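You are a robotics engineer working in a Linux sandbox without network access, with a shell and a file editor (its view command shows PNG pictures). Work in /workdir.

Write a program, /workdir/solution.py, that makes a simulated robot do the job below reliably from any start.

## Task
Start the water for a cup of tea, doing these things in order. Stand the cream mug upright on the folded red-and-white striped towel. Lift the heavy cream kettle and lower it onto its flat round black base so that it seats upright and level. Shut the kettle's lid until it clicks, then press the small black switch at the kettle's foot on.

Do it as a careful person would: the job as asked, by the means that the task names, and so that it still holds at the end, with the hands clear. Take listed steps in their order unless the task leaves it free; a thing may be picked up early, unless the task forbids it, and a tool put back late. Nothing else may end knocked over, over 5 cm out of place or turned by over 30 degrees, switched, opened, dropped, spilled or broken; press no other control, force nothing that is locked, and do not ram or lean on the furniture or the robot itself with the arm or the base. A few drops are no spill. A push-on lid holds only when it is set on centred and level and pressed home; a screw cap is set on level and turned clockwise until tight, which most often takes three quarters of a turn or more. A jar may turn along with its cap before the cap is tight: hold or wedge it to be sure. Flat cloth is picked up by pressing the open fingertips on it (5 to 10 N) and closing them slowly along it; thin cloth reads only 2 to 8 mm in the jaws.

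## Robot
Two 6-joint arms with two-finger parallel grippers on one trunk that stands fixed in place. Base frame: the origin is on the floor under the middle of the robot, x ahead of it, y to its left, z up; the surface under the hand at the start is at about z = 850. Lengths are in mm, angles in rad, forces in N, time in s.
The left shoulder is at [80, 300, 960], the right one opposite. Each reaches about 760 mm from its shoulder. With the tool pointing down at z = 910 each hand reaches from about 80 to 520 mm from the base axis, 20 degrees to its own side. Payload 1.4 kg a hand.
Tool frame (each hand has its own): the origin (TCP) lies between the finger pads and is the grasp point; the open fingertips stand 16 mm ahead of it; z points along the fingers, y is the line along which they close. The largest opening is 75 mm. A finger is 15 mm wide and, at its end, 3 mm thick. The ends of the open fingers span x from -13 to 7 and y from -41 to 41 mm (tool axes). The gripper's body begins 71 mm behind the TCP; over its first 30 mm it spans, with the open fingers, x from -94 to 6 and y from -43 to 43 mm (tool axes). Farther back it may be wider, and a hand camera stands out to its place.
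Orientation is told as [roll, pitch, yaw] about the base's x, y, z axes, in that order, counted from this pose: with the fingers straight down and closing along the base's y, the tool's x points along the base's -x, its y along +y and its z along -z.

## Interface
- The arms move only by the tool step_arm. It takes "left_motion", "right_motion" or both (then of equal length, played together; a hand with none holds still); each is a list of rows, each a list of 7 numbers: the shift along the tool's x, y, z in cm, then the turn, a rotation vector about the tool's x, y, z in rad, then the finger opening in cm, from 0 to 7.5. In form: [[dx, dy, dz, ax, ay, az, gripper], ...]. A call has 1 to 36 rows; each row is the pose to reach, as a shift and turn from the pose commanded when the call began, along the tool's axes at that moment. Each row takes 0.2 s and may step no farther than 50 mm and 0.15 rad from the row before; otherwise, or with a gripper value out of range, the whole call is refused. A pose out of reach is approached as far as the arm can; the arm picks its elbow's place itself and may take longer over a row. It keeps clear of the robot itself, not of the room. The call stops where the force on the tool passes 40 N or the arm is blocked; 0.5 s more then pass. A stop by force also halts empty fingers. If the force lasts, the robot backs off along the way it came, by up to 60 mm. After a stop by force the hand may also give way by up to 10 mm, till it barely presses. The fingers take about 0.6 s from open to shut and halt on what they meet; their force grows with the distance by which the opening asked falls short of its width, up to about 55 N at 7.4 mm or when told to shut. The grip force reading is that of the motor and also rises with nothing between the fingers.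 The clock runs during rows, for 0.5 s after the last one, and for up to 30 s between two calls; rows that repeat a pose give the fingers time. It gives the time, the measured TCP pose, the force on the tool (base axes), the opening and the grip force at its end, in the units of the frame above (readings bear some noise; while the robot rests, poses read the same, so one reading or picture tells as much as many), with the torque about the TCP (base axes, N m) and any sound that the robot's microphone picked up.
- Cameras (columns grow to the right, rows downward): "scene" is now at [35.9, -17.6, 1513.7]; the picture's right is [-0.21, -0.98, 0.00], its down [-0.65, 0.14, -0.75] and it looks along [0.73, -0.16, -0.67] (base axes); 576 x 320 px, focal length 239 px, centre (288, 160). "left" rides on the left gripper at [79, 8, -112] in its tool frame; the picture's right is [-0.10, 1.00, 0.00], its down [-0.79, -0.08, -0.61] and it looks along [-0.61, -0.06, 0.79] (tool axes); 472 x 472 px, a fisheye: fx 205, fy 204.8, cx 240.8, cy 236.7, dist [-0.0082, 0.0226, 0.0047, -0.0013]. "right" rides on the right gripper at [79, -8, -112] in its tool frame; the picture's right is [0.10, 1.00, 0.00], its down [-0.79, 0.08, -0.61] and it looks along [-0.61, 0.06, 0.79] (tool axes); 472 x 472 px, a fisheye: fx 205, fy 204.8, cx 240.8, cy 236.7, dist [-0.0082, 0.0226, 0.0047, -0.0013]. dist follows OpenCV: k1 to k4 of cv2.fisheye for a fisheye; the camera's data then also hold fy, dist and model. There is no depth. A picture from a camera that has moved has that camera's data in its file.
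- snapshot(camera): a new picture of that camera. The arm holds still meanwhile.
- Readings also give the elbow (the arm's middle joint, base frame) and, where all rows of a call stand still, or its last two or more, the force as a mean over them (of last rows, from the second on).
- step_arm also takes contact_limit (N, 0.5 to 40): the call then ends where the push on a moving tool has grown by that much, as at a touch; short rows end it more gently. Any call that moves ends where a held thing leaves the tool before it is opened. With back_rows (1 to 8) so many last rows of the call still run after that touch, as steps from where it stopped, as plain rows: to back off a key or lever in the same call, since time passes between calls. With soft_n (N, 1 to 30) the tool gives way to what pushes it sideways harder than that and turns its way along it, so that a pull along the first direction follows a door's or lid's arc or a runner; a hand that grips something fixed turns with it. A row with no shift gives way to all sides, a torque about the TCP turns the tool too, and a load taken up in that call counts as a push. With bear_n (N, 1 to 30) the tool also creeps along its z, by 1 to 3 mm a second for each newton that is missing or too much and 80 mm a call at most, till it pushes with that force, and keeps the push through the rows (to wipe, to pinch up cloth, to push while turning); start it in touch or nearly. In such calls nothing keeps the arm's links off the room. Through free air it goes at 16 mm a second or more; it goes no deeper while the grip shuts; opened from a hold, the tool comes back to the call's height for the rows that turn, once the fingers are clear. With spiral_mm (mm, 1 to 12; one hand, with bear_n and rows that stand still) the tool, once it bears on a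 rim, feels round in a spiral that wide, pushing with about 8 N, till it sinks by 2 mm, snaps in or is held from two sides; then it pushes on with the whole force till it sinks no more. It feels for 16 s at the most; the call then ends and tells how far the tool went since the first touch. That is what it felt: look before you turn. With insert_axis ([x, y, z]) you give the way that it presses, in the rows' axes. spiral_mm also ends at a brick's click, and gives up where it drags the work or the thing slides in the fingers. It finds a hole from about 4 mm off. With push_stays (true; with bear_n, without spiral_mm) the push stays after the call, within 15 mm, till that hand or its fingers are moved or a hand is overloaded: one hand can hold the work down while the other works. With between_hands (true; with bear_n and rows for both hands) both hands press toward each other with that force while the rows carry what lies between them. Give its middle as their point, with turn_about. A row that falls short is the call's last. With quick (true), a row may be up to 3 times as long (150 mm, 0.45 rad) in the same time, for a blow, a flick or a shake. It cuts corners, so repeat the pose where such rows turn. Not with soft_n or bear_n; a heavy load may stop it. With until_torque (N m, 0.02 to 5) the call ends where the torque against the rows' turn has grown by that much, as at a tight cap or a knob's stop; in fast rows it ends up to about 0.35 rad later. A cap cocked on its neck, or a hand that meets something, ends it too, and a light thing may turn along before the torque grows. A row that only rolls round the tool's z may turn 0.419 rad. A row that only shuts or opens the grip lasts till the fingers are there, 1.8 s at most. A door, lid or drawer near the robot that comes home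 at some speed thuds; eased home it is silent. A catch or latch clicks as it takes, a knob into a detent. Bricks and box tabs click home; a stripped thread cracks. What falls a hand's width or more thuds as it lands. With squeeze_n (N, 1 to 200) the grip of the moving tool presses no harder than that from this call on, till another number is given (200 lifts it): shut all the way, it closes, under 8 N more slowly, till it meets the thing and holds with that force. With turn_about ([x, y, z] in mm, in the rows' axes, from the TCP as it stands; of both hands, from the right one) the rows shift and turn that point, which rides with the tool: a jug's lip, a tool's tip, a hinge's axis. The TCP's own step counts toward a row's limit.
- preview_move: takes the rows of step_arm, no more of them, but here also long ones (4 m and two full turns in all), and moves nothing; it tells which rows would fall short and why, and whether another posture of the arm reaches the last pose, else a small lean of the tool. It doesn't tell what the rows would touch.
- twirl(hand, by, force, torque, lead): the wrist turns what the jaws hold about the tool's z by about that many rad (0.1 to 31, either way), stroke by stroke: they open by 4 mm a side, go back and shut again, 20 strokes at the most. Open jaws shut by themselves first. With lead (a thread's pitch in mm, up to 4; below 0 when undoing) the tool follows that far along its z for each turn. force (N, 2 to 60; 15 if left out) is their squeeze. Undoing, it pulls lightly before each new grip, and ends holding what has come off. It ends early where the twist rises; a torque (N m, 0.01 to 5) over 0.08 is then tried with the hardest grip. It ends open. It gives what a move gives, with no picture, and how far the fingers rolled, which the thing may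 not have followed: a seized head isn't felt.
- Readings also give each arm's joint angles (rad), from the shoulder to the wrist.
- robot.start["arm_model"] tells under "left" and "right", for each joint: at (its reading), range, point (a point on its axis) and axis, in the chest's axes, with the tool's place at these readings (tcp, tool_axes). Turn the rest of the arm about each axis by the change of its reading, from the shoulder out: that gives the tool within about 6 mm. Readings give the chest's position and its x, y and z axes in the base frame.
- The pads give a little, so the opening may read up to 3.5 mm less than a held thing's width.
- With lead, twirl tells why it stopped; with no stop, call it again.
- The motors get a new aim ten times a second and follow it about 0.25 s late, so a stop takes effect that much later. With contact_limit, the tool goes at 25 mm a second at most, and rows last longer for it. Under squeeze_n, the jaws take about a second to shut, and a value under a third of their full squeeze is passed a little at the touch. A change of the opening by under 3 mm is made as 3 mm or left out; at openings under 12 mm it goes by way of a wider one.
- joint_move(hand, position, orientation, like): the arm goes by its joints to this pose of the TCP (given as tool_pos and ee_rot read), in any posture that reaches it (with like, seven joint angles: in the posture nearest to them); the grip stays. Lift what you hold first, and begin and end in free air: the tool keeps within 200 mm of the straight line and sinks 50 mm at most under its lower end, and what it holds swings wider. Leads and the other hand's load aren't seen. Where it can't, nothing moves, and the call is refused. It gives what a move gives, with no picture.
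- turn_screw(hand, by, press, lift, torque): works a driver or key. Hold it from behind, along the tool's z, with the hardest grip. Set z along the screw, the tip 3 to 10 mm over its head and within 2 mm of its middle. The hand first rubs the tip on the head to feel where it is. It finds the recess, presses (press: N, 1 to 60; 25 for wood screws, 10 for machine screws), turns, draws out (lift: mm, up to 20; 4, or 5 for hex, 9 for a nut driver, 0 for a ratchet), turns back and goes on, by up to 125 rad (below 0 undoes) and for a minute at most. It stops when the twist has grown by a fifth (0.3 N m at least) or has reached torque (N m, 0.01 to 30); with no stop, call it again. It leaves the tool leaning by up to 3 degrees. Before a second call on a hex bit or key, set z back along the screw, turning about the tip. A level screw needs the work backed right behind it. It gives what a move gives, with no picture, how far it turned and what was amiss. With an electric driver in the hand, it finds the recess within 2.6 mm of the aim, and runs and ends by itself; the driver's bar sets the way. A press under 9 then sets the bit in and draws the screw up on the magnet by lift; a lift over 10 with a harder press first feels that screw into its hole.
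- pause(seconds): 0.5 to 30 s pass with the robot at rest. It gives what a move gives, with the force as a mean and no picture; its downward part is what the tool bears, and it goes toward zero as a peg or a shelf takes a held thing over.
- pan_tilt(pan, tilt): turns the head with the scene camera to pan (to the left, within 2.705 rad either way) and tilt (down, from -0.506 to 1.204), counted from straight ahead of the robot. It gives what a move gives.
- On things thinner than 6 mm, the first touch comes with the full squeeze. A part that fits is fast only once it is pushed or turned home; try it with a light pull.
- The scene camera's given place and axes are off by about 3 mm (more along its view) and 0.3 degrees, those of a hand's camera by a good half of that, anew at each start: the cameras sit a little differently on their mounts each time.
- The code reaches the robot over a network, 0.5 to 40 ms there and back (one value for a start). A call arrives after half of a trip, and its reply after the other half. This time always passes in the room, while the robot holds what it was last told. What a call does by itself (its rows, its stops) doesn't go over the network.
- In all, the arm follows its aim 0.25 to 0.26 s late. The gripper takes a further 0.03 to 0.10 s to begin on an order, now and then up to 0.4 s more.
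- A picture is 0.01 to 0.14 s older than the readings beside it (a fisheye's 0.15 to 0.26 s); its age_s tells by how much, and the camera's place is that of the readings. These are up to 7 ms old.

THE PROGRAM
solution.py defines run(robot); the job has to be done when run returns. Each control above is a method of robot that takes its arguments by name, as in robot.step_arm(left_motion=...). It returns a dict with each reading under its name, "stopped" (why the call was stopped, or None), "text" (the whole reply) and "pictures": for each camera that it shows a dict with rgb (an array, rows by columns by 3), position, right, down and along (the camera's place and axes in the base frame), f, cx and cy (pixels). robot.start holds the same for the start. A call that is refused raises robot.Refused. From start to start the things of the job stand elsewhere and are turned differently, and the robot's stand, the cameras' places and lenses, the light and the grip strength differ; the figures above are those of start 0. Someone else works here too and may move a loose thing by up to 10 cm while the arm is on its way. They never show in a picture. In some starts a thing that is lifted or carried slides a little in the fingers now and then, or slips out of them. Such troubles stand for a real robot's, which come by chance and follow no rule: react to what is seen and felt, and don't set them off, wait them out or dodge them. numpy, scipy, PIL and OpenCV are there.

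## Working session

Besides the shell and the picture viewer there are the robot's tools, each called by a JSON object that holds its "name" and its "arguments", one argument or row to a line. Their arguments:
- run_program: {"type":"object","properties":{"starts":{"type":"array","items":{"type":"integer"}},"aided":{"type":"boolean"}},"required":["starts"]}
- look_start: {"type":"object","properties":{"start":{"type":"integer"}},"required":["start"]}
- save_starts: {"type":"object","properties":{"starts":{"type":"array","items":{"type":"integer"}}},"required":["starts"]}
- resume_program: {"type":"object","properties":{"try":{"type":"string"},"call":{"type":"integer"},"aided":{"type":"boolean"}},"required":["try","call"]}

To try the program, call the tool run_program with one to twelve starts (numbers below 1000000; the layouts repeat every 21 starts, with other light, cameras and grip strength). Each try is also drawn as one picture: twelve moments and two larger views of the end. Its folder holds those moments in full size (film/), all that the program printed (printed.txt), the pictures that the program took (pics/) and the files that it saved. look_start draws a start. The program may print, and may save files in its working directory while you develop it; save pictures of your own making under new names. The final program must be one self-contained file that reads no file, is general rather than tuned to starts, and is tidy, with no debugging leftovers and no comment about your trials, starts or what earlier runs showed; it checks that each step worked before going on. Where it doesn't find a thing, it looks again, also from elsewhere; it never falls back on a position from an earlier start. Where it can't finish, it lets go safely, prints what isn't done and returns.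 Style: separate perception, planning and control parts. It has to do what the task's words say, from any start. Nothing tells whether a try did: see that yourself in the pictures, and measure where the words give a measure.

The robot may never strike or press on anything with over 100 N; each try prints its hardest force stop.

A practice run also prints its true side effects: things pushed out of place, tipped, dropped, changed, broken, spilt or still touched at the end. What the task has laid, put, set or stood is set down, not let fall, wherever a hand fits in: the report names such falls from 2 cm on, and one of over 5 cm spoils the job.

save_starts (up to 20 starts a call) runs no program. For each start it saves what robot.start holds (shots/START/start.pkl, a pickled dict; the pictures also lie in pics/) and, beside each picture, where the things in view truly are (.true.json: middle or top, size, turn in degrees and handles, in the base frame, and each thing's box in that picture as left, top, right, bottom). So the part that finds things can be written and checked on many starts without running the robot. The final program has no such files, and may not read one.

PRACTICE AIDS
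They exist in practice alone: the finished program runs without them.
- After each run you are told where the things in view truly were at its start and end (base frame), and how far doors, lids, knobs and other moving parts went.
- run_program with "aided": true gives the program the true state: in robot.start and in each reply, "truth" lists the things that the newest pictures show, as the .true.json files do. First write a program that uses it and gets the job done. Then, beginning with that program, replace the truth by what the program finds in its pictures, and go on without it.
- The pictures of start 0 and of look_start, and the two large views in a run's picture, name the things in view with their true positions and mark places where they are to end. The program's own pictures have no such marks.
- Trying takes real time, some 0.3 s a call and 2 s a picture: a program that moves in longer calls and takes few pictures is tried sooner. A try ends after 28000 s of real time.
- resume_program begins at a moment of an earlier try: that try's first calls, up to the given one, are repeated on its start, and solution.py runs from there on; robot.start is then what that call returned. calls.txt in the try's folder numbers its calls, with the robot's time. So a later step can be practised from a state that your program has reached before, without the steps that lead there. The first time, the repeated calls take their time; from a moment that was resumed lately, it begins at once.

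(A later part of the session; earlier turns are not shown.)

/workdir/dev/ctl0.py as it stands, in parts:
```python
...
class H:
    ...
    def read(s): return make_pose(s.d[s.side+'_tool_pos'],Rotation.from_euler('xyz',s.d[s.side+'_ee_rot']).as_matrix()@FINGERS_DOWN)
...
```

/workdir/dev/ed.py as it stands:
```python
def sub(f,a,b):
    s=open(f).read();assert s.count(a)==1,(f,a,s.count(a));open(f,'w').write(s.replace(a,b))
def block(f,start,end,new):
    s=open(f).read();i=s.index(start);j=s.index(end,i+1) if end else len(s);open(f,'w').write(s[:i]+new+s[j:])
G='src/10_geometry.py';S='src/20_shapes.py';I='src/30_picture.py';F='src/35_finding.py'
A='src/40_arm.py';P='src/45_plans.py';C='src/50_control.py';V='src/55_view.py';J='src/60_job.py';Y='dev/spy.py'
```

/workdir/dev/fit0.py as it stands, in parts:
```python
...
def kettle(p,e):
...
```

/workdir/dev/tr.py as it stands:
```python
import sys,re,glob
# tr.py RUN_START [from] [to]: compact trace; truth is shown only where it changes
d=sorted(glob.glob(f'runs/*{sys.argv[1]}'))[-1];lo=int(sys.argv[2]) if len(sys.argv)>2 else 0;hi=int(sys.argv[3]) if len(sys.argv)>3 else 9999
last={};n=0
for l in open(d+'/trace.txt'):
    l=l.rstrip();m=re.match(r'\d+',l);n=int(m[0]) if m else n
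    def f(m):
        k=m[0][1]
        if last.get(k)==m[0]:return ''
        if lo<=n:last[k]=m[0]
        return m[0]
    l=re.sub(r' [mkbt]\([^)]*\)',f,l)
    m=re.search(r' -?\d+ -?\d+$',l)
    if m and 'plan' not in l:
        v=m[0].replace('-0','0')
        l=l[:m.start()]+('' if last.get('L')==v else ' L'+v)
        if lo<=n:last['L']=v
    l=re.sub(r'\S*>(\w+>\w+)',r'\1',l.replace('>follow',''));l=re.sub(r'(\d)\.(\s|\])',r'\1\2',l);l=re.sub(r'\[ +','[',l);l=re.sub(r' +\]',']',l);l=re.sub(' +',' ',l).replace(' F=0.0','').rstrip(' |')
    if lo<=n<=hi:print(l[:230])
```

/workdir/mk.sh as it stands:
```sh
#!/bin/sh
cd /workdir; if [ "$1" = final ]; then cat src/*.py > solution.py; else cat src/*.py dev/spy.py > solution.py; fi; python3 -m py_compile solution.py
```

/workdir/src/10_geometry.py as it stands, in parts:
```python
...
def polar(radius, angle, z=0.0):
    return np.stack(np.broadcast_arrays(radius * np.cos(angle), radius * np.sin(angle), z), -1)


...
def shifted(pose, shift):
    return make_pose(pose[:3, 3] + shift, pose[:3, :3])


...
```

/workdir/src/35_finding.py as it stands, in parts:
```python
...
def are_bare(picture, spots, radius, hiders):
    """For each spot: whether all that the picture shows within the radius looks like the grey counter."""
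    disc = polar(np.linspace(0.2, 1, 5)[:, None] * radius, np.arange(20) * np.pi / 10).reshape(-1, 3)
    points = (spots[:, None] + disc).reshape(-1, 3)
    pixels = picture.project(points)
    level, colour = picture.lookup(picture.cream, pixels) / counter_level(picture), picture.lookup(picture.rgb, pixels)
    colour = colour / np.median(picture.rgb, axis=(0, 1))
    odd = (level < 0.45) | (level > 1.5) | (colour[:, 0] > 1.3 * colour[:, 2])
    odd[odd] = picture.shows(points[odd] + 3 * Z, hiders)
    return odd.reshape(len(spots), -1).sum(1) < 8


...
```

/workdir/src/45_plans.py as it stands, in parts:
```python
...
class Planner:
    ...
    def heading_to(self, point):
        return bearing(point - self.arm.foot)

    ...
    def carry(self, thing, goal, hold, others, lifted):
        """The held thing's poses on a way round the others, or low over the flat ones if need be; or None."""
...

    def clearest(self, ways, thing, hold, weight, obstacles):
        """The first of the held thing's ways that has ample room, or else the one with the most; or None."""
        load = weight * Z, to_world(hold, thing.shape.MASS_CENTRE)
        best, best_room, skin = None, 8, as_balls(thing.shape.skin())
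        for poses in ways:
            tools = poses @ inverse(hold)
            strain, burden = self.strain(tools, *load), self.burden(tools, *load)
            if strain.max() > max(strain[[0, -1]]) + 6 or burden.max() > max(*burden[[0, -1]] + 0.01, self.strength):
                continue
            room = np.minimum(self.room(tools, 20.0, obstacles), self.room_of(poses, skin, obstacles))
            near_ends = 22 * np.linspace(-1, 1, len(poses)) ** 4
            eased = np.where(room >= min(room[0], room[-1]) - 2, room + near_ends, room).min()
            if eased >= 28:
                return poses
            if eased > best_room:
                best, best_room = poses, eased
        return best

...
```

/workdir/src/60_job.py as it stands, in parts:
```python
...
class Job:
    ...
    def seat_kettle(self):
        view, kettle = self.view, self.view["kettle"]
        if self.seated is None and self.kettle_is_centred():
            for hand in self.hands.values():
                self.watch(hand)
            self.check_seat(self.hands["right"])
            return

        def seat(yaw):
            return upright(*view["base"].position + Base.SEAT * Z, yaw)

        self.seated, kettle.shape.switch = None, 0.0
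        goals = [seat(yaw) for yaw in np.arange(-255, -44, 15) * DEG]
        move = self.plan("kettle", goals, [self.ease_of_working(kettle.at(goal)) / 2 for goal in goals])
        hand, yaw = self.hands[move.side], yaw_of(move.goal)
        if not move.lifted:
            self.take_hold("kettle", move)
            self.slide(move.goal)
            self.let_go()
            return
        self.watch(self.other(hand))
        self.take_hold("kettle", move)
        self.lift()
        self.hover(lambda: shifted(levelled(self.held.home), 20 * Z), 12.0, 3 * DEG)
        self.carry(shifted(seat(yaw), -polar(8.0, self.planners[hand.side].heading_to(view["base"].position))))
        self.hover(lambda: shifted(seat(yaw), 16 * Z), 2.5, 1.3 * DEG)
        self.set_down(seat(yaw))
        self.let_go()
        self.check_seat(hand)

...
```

```bash
cd /workdir && for s in 10 22 36 37; do echo == $s; grep -E "## |   seat|plan k" runs/040_start$s/trace.txt | sed 's/Trouble before the kettle sits on its base//' | cut -c1-150; done
```

```text
== 10
## Trouble before the mug stands on the towel: the left arm was stopped: stopped in row 6 (left hand): the held thing left the tool; the commanded pos
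  plan kettle right slide tilt 70 phi -15 goal [644. -25. 850.] -101 burden [1.06, 0.91]
  plan kettle right lift tilt 76 phi -70 goal [ 791. -158.  867.] -105 burden [0.85, 1.06]
  ## offset [ 7.6 -4.9]
179   seat [ 3.9 -2. ] d=4.4 dz=-0.4 leanrise=-0.5 t0.4 b41/43 k80/110 true [ 4.5 -2.2] t0 z964.0
  plan kettle right lift tilt 82 phi -88 goal [ 791. -157.  867.] -90 burden [1.06, 1.08]
  ## offset [  4.9 -14.2]
230   seat [  9.8 -15. ] d=18.0 dz=3.5 leanrise=4.4 t3.3 b38/41 k103/136 true [  6.9 -10.5] t3 z969.0
## : the pictures show the kettle on the base's rim.
  plan kettle right lift tilt 82 phi -100 goal [ 792. -157.  867.] -90 burden [1.09, 1.08]
## : the right arm was stopped: stopped in row 5 (right hand): the force on the tool passed its limit at 40 N (the readings are from after the stop); 
  plan kettle right lift tilt 82 phi -100 goal [ 792. -157.  867.] -90 burden [1.09, 1.08]
## : the right arm was stopped: stopped in row 5 (right hand): the force on the tool passed its limit at 40 N (the readings are from after the stop); 
294   seat [-2.2 -2.2] d=3.1 dz=-0.2 leanrise=-0.5 t0.5 b37/42 k121/153 m57/68 true [-3.1 -2.5] t0 z964.0
  plan kettle right lift tilt 82 phi -100 goal [ 791. -158.  867.] -90 burden [1.07, 1.07]
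## : the right arm was stopped: stopped in row 5 (right hand): the arm was blocked; the commanded pose is now the measured one.
338   seat [-3.8 -1.8] d=4.2 dz=-0.5 leanrise=-0.2 t0.2 b37/41 k127/156 m56/68 true [-4.5 -2.5] t0 z964.0
## Not done: the kettle sits on its base; the lid is shut; the switch is on.
== 22
  plan kettle right slide tilt 70 phi 15 goal [597. 148. 850.] -122 burden [1.08, 0.93]
  plan kettle left slide tilt 70 phi -100 goal [526.  46. 850.] -63 burden [0.75, 0.92]
  plan kettle right lift tilt 76 phi -88 goal [708. -49. 867.] -75 burden [0.78, 1.0]
  ## offset [-12.8   7.9]
157   seat [-4.3  2.6] d=5.0 dz=-0.6 leanrise=-0.2 t0.2 b40/42 k105/122 true [-4.6  2.6] t0 z964.0
  plan kettle right lift tilt 82 phi -100 goal [709. -48. 867.] -75 burden [0.98, 0.99]
  ## offset [ 8.9 -1.3]
208   seat [4.9 0.5] d=4.9 dz=-0.3 leanrise=0.3 t0.2 b31/34 k98/128 true [5.3 0.3] t0 z964.0
  plan kettle right lift tilt 82 phi -100 goal [709. -48. 867.] -75 burden [1.0, 0.99]
## : the right arm was stopped: stopped in row 6 (right hand): the force on the tool passed its limit at 40 N (the readings are from after the stop); 
253   seat [-2.  -3.1] d=3.6 dz=-0.9 leanrise=-0.5 t0.4 b38/42 k115/135 m35/50 true [-1.7 -3.7] t0 z964.0
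  plan kettle right lift tilt 82 phi -100 goal [708. -51. 867.] -75 burden [0.98, 0.99]
  ## offset [ -1.4 -12.9]
306   seat [-2.5 -4.4] d=5.1 dz=-0.6 leanrise=-0.2 t0.2 b38/41 k111/135 true [-2.7 -4.7] t0 z964.0
  plan kettle right lift tilt 82 phi -100 goal [708. -51. 867.] -75 burden [0.98, 0.99]
  ## offset [-6.4  9. ]
359   seat [-3.7  3.7] d=5.3 dz=-0.5 leanrise=-0.2 t0.2 b37/42 k100/127 true [-3.2  3.4] t0 z964.0
## Not done: the kettle sits on its base; the lid is shut; the switch is on.
== 36
  plan kettle right lift tilt 70 phi -78 goal [ 680. -434.  867.] -120 burden [0.86, 0.88]
  ## offset [12.9 -7.6]
99   seat [18.7 -7.2] d=20.1 dz=3.1 leanrise=4.2 t3.1 b43/43 k100/122 true [12.3 -5.4] t3 z967.0
## : the pictures show the kettle on the base's rim.
  plan kettle right lift tilt 76 phi -78 goal [ 679. -433.  867.] -120 burden [0.9, 0.87]
  ## offset [8.5 2.9]
144   seat [9.  2.6] d=9.4 dz=0.2 leanrise=0.7 t0.6 b43/43 k101/124 true [6.8 2.3] t1 z965.0
## : the pictures show the kettle on the base's rim.
  plan kettle right lift tilt 76 phi -78 goal [ 679. -433.  867.] -120 burden [0.88, 0.87]
  ## offset [-11.9   5.2]
190   seat [-4.4 -1. ] d=4.5 dz=-0.6 leanrise=0.5 t0.5 b41/42 k90/118 true [-4.4 -1.9] t0 z964.0
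  plan kettle right lift tilt 70 phi -78 goal [ 679. -433.  867.] -120 burden [0.86, 0.88]
  ## offset [10.5  3.2]
231   seat [ 6.3 -1.6] d=6.5 dz=-0.7 leanrise=0.1 t0.1 b42/43 k101/123 true [ 5.3 -1.4] t0 z964.0
  plan kettle right lift tilt 76 phi -78 goal [ 679. -433.  867.] -120 burden [0.88, 0.87]
274   seat [ 2.2 -0.3] d=2.2 dz=-0.7 leanrise=0.0 t0.0 b42/42 k102/124 true [1.8 0.3] t0 z964.0
## Done: the mug stands on the towel; the kettle sits on its base; the lid is shut; the switch is on.
== 37
  plan kettle right lift tilt 70 phi -78 goal [ 664. -237.  867.] -105 burden [0.88, 0.82]
  ## offset [-3.7 12.5]
99   seat [-1.1  4.7] d=4.8 dz=-1.0 leanrise=-0.3 t0.2 b41/42 k97/122 true [-0.3  4.3] t0 z964.0
  plan kettle right lift tilt 70 phi -78 goal [ 664. -235.  867.] -105 burden [0.82, 0.82]
  ## offset [ 6.9 -5.7]
142   seat [ 4.9 -2.9] d=5.7 dz=-1.3 leanrise=0.1 t0.2 b41/43 k97/122 true [ 4.1 -3.3] t0 z964.0
  plan kettle right lift tilt 70 phi -88 goal [ 665. -236.  867.] -90 burden [0.83, 0.85]
  ## offset [-9.9  4.7]
185   seat [-4.2  1. ] d=4.3 dz=-1.2 leanrise=-0.5 t0.4 b36/43 k97/126 true [-4.5  0.5] t0 z964.0
  plan kettle right lift tilt 70 phi -88 goal [ 665. -237.  867.] -90 burden [0.84, 0.85]
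  ## offset [ 9. 12.]
234   seat [15.2 12.9] d=19.9 dz=3.2 leanrise=4.4 t3.2 b44/44 k98/130 true [10.5  9.5] t3 z967.0
## : the pictures show the kettle on the base's rim.
  plan kettle right lift tilt 70 phi -88 goal [ 665. -237.  867.] -90 burden [0.87, 0.85]
280   seat [ 0.8 -3.3] d=3.4 dz=-1.4 leanrise=0.1 t0.2 b40/43 k96/122 true [ 1.  -3.5] t0 z964.0
## Done: the mug stands on the towel; the kettle sits on its base; the lid is shut; the switch is on.
```

```bash
cd /workdir; python3 dev/tr.py 040_start22 | grep -B16 -A4 "## Trouble" | grep -v "travel\|align" | cut -c1-220; echo; python3 dev/tr.py 040_start10 236 330 | grep -B7 -A2 "## Trouble" | grep -v "travel\|align" | cut -c1-220
```

```text
222 380s r6 take_hold>set_opening p=[758 -166 970] off=[-0.5 0.5 2.5][-2.7 -0.4 0.3] w=22.4
223 inhand kettle(717,-51,867 y-71 t0.3) slid [-1.9 -2.9 -0.1][0.3 0.2 -1.3] k32/48
224 383s r13 seat_kettle>lift p=[757 -164 980] off=[-0.8 2.2 10.4][-0.1 -1 0] F=11.2 w=22.4
225 386s r13 seat_kettle>lift p=[759 -168 986] off=[1.4 -0.6 -11.1][0.1 0.2 -0.7] F=14.0 w=22.4 k(720,-56,867 y-75 t1)
226 388s r5 bring>settle p=[758 -168 985] off=[1.1 -0.6 -11.5][0 0.9 -0.7] F=13.6 w=22.4 k(720,-56,865 y-75 t2)
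227 390s r5 bring>settle p=[758 -168 985] off=[0.8 -1.1 -12][-0 1.1 -0.6] F=13.6 w=22.4 k(720,-57,864 y-75 t2)
228 391s r5 bring>settle p=[759 -167 989] off=[1.5 -0.4 -8.3][0 0.4 -0.4] F=13.8 w=22.4 k(721,-58,869 y-75 t1)
229 393s r5 bring>settle p=[759 -168 989] off=[1.8 -0.9 -7.5][-0.1 0.5 -0.3] F=13.6 w=22.4
230 inhand kettle(720,-51,886 y-71 t0.2) slid [0.1 -1.2 0.2][-0.3 0.1 -0] k36/49
232 track kettle(716,-53,873 y-75 t1.1) base(709,-48,850 y0 t0.0) b40/43 k119/130 m12/16 ; b43/43 k98/110 m16/21
233 395s r7 bring>settle p=[753 -167 995] off=[0.2 -1.1 4.8][0 -0.5 -0.4] F=13.7 w=22.4 k(721,-53,890 y-73 t1)
234 397s r5 bring>settle p=[753 -166 994] off=[0 0.4 3.8][-0 -0.3 0.1] F=13.7 w=22.4 k(719,-52,890 y-72 t1)
235 inhand kettle(718,-48,891 y-74 t0.7) slid [0.2 2.3 0.4][-0.7 -0 1.8] k39/49
237 track kettle(716,-46,892 y-73 t0.4) base(709,-48,850 y0 t0.0) b39/43 k118/130 m12/16 ; b45/45 k95/106 m15/21
238 399s r8 seat_kettle>carry p=[742 -170 959] off=[5.1 -0.9 -32.3][-1.3 4.1 0.2] F=13.7 w=22.4 stopped in row 6 (right hand): the force on the tool passed k(708,-59,866 y-74 t0) b(710,-55)
 lag 237.0 36 [-0 -10.9 -2.8 -20.3 1.2 -8.7] q [12 46 74 -26 -5 6] F [-9.6, -2.5, -2.6] [0.04, -0.14, 0.17]
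## Trouble before the kettle sits on its base: the right arm was stopped: stopped in row 6 (right hand): the force on the tool passed its limit at 40 N (the readings are from after the stop); the commanded pose is now th
239 400s r2 abandon>let_go p=[749 -168 971] off=[-0 0.3 -0.7][0.1 0 0] w=22.3
240 402s r6 let_go>set_opening p=[751 -167 980] off=[2.2 1.3 8.6][1.1 -2 -0.3] w=48.3
241 405s r15 let_go>withdraw p=[674 -178 982] off=[3.3 4.4 6.3][1.7 -3.1 -0.2] w=48.3
242 408s r8 let_go>withdraw p=[582 -194 1021] off=[0.6 1.4 0.6][1.6 -2.9 -0.2] w=48.3

246 395s r13 seat_kettle>lift p=[805 -293 982] off=[0.3 1.3 9][-0.3 -1 0.3] F=11.2 w=22.4 k(790,-167,865 y-87 t3)
247 398s r12 seat_kettle>lift p=[808 -294 1004] off=[0.9 3.9 8.3][1.3 -1.6 0.1] F=14.0 w=22.4 k(795,-170,891 y-88 t2)
248 400s r5 bring>settle p=[808 -296 997] off=[0.4 1.9 0.8][0.7 -0.1 -0.2] F=13.2 w=22.4 k(794,-172,886 y-88 t1)
249 inhand kettle(807,-167,901 y-92 t1.7) slid [-0.4 2.9 1][-1.1 -0.5 1.9] k33/49
251 track kettle(800,-172,889 y-89 t0.6) base(792,-157,850 y0 t0.0) b38/42 k119/127 m24/24 ; b45/45 k120/131 m28/39
252 402s r8 seat_kettle>carry p=[801 -294 962] off=[9.7 -8.4 -24.1][-1.9 2.1 -0.1] F=13.2 w=22.4 stopped in row 5 (right hand): the force on the tool passed k(791,-164,864 y-90 t3)
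 lag 220.0 35 [0.9 -11.7 1.5 -20.7 0 -10.9] q [3 58 55 -18 -10 2] F [-2.4, -0.8, 0.0] [-0.52, 0.06, 0.0]
## Trouble before the kettle sits on its base: the right arm was stopped: stopped in row 5 (right hand): the force on the tool passed its limit at 40 N (the readings are from after the stop); the commanded pose is now th
253 403s r2 abandon>let_go p=[801 -289 973] off=[0.6 0.9 -0.4][0.2 -1.1 0] w=22.4
254 405s r6 let_go>set_opening p=[802 -286 977] off=[2 4.3 4.3][2.9 -2.7 -0.4] w=48.5 k(793,-162,864 y-90 t3)
--
273 448s r13 seat_kettle>lift p=[802 -293 1005] off=[0.3 0.6 8][1.1 -1.4 -0.4] F=14.0 w=22.6 k(795,-168,889 y-90 t2)
274 449s r5 bring>settle p=[802 -292 1003] off=[0.1 0.7 5.7][0.8 -1 -0.3] F=13.4 w=22.6 k(795,-168,888 y-90 t2)
275 451s r5 bring>settle p=[801 -293 999] off=[-0.6 0.1 2.2][-0 -0.1 -0] F=12.9 w=22.6 k(793,-170,885 y-90 t1)
276 inhand kettle(804,-166,900 y-93 t1.4) slid [-0.4 2 0.5][-1.2 -0 1.5] k32/50
278 track kettle(801,-171,888 y-91 t1.0) base(792,-157,850 y0 t0.0) b40/42 k112/125 m20/20 ; b45/45 k118/132 m29/40
279 453s r8 seat_kettle>carry p=[797 -286 958] off=[6.2 -0.5 -29.8][-1.4 2.9 0.5] F=12.9 w=22.4 stopped in row 5 (right hand): the force on the tool passed k(781,-159,866 y-88 t0) b(784,-156)
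 lag 223.0 35 [0.1 -10.3 -1.7 -19.4 0.3 -9.5] q [4 58 55 -16 -12 1] F [-13.3, -1.8, -2.6] [-0.13, -0.17, 0.27]
## Trouble before the kettle sits on its base: the right arm was stopped: stopped in row 5 (right hand): the force on the tool passed its limit at 40 N (the readings are from after the stop); the commanded pose is now th
280 454s r2 abandon>let_go p=[794 -283 967] off=[-0 -0.1 -0.5][0 0.1 -0.1] w=22.4
281 456s r6 let_go>set_opening p=[797 -282 977] off=[3.1 0.8 9.4][1.4 -2.5 -0.3] w=48.5
--
317 523s r5 bring>settle p=[796 -287 980] off=[1.3 -1.7 -10.1][0.4 0.5 -0.5] F=13.6 w=22.1 k(784,-160,874 y-90 t1)
318 525s r5 bring>settle p=[796 -285 981] off=[1.3 0.3 -9.3][0.1 0.5 -0.2] F=13.5 w=22.1 k(784,-158,874 y-90 t1)
319 526s r5 bring>settle p=[795 -285 977] off=[0.5 0.3 -13.2][-0 1.2 0.1] F=13.5 w=22.1 k(783,-158,869 y-90 t1)
320 inhand kettle(788,-158,874 y-91 t0.4) slid [0.3 3.3 -0.5][-0.8 0.8 2.2] k36/48
322 track kettle(785,-158,873 y-91 t1.2) base(791,-158,850 y0 t0.0) b38/43 k121/128 m17/17 ; b43/43 k119/134 m32/40
323 529s r5 bring>settle p=[787 -285 959] off=[-7.1 0.1 -31.3][-1.3 5.6 -0.2] F=13.7 w=21.9 stopped in row 5 (right hand): the arm was blocked; the comm k(779,-159,866 y-91 t0) b(783,-156)
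 lag 254.0 40 [-0.2 -8.9 -6.2 -22 1.5 -9.2] q [4 56 55 -11 -12 1] F [-14.6, -1.4, -3.9] [0.04, -0.27, 0.2]
## Trouble before the kettle sits on its base: the right arm was stopped: stopped in row 5 (right hand): the arm was blocked; the commanded pose is now the measured one.
324 530s r2 abandon>let_go p=[782 -282 970] off=[0.4 -0.5 -0.7][0.1 0 -0] w=21.9
325 532s r6 let_go>set_opening p=[786 -282 981] off=[3.7 0.4 9.4][0.7 -2.4 -0.1] w=47.9
```

```bash
cd /workdir && cat > /tmp/e5.py <<'EOF'
exec(open('dev/ed.py').read())
sub(J,'''        self.carry(shifted(seat(yaw), -polar(8.0, self.planners[hand.side].heading_to(view["base"].position))))
''','''        self.carry(self.planners[hand.side].short_of(seat(yaw), kettle.position))
''')
sub(P,'''    def clearest(''','''    def short_of(self, goal, start):
        """A carry outward ends a little early: the stretched arm can still push a load out, but hardly draw it in."""
        outward = polar(1.0, self.heading_to(goal[:3, 3]))
        return shifted(goal, -np.clip((goal[:3, 3] - start) @ outward, 0, 8) * outward)

    def clearest(''')
sub(F,'odd.reshape(len(spots), -1)','odd.reshape(len(spots), len(disc))')
EOF
python3 /tmp/e5.py && ./mk.sh
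```

```text
(no output)
```

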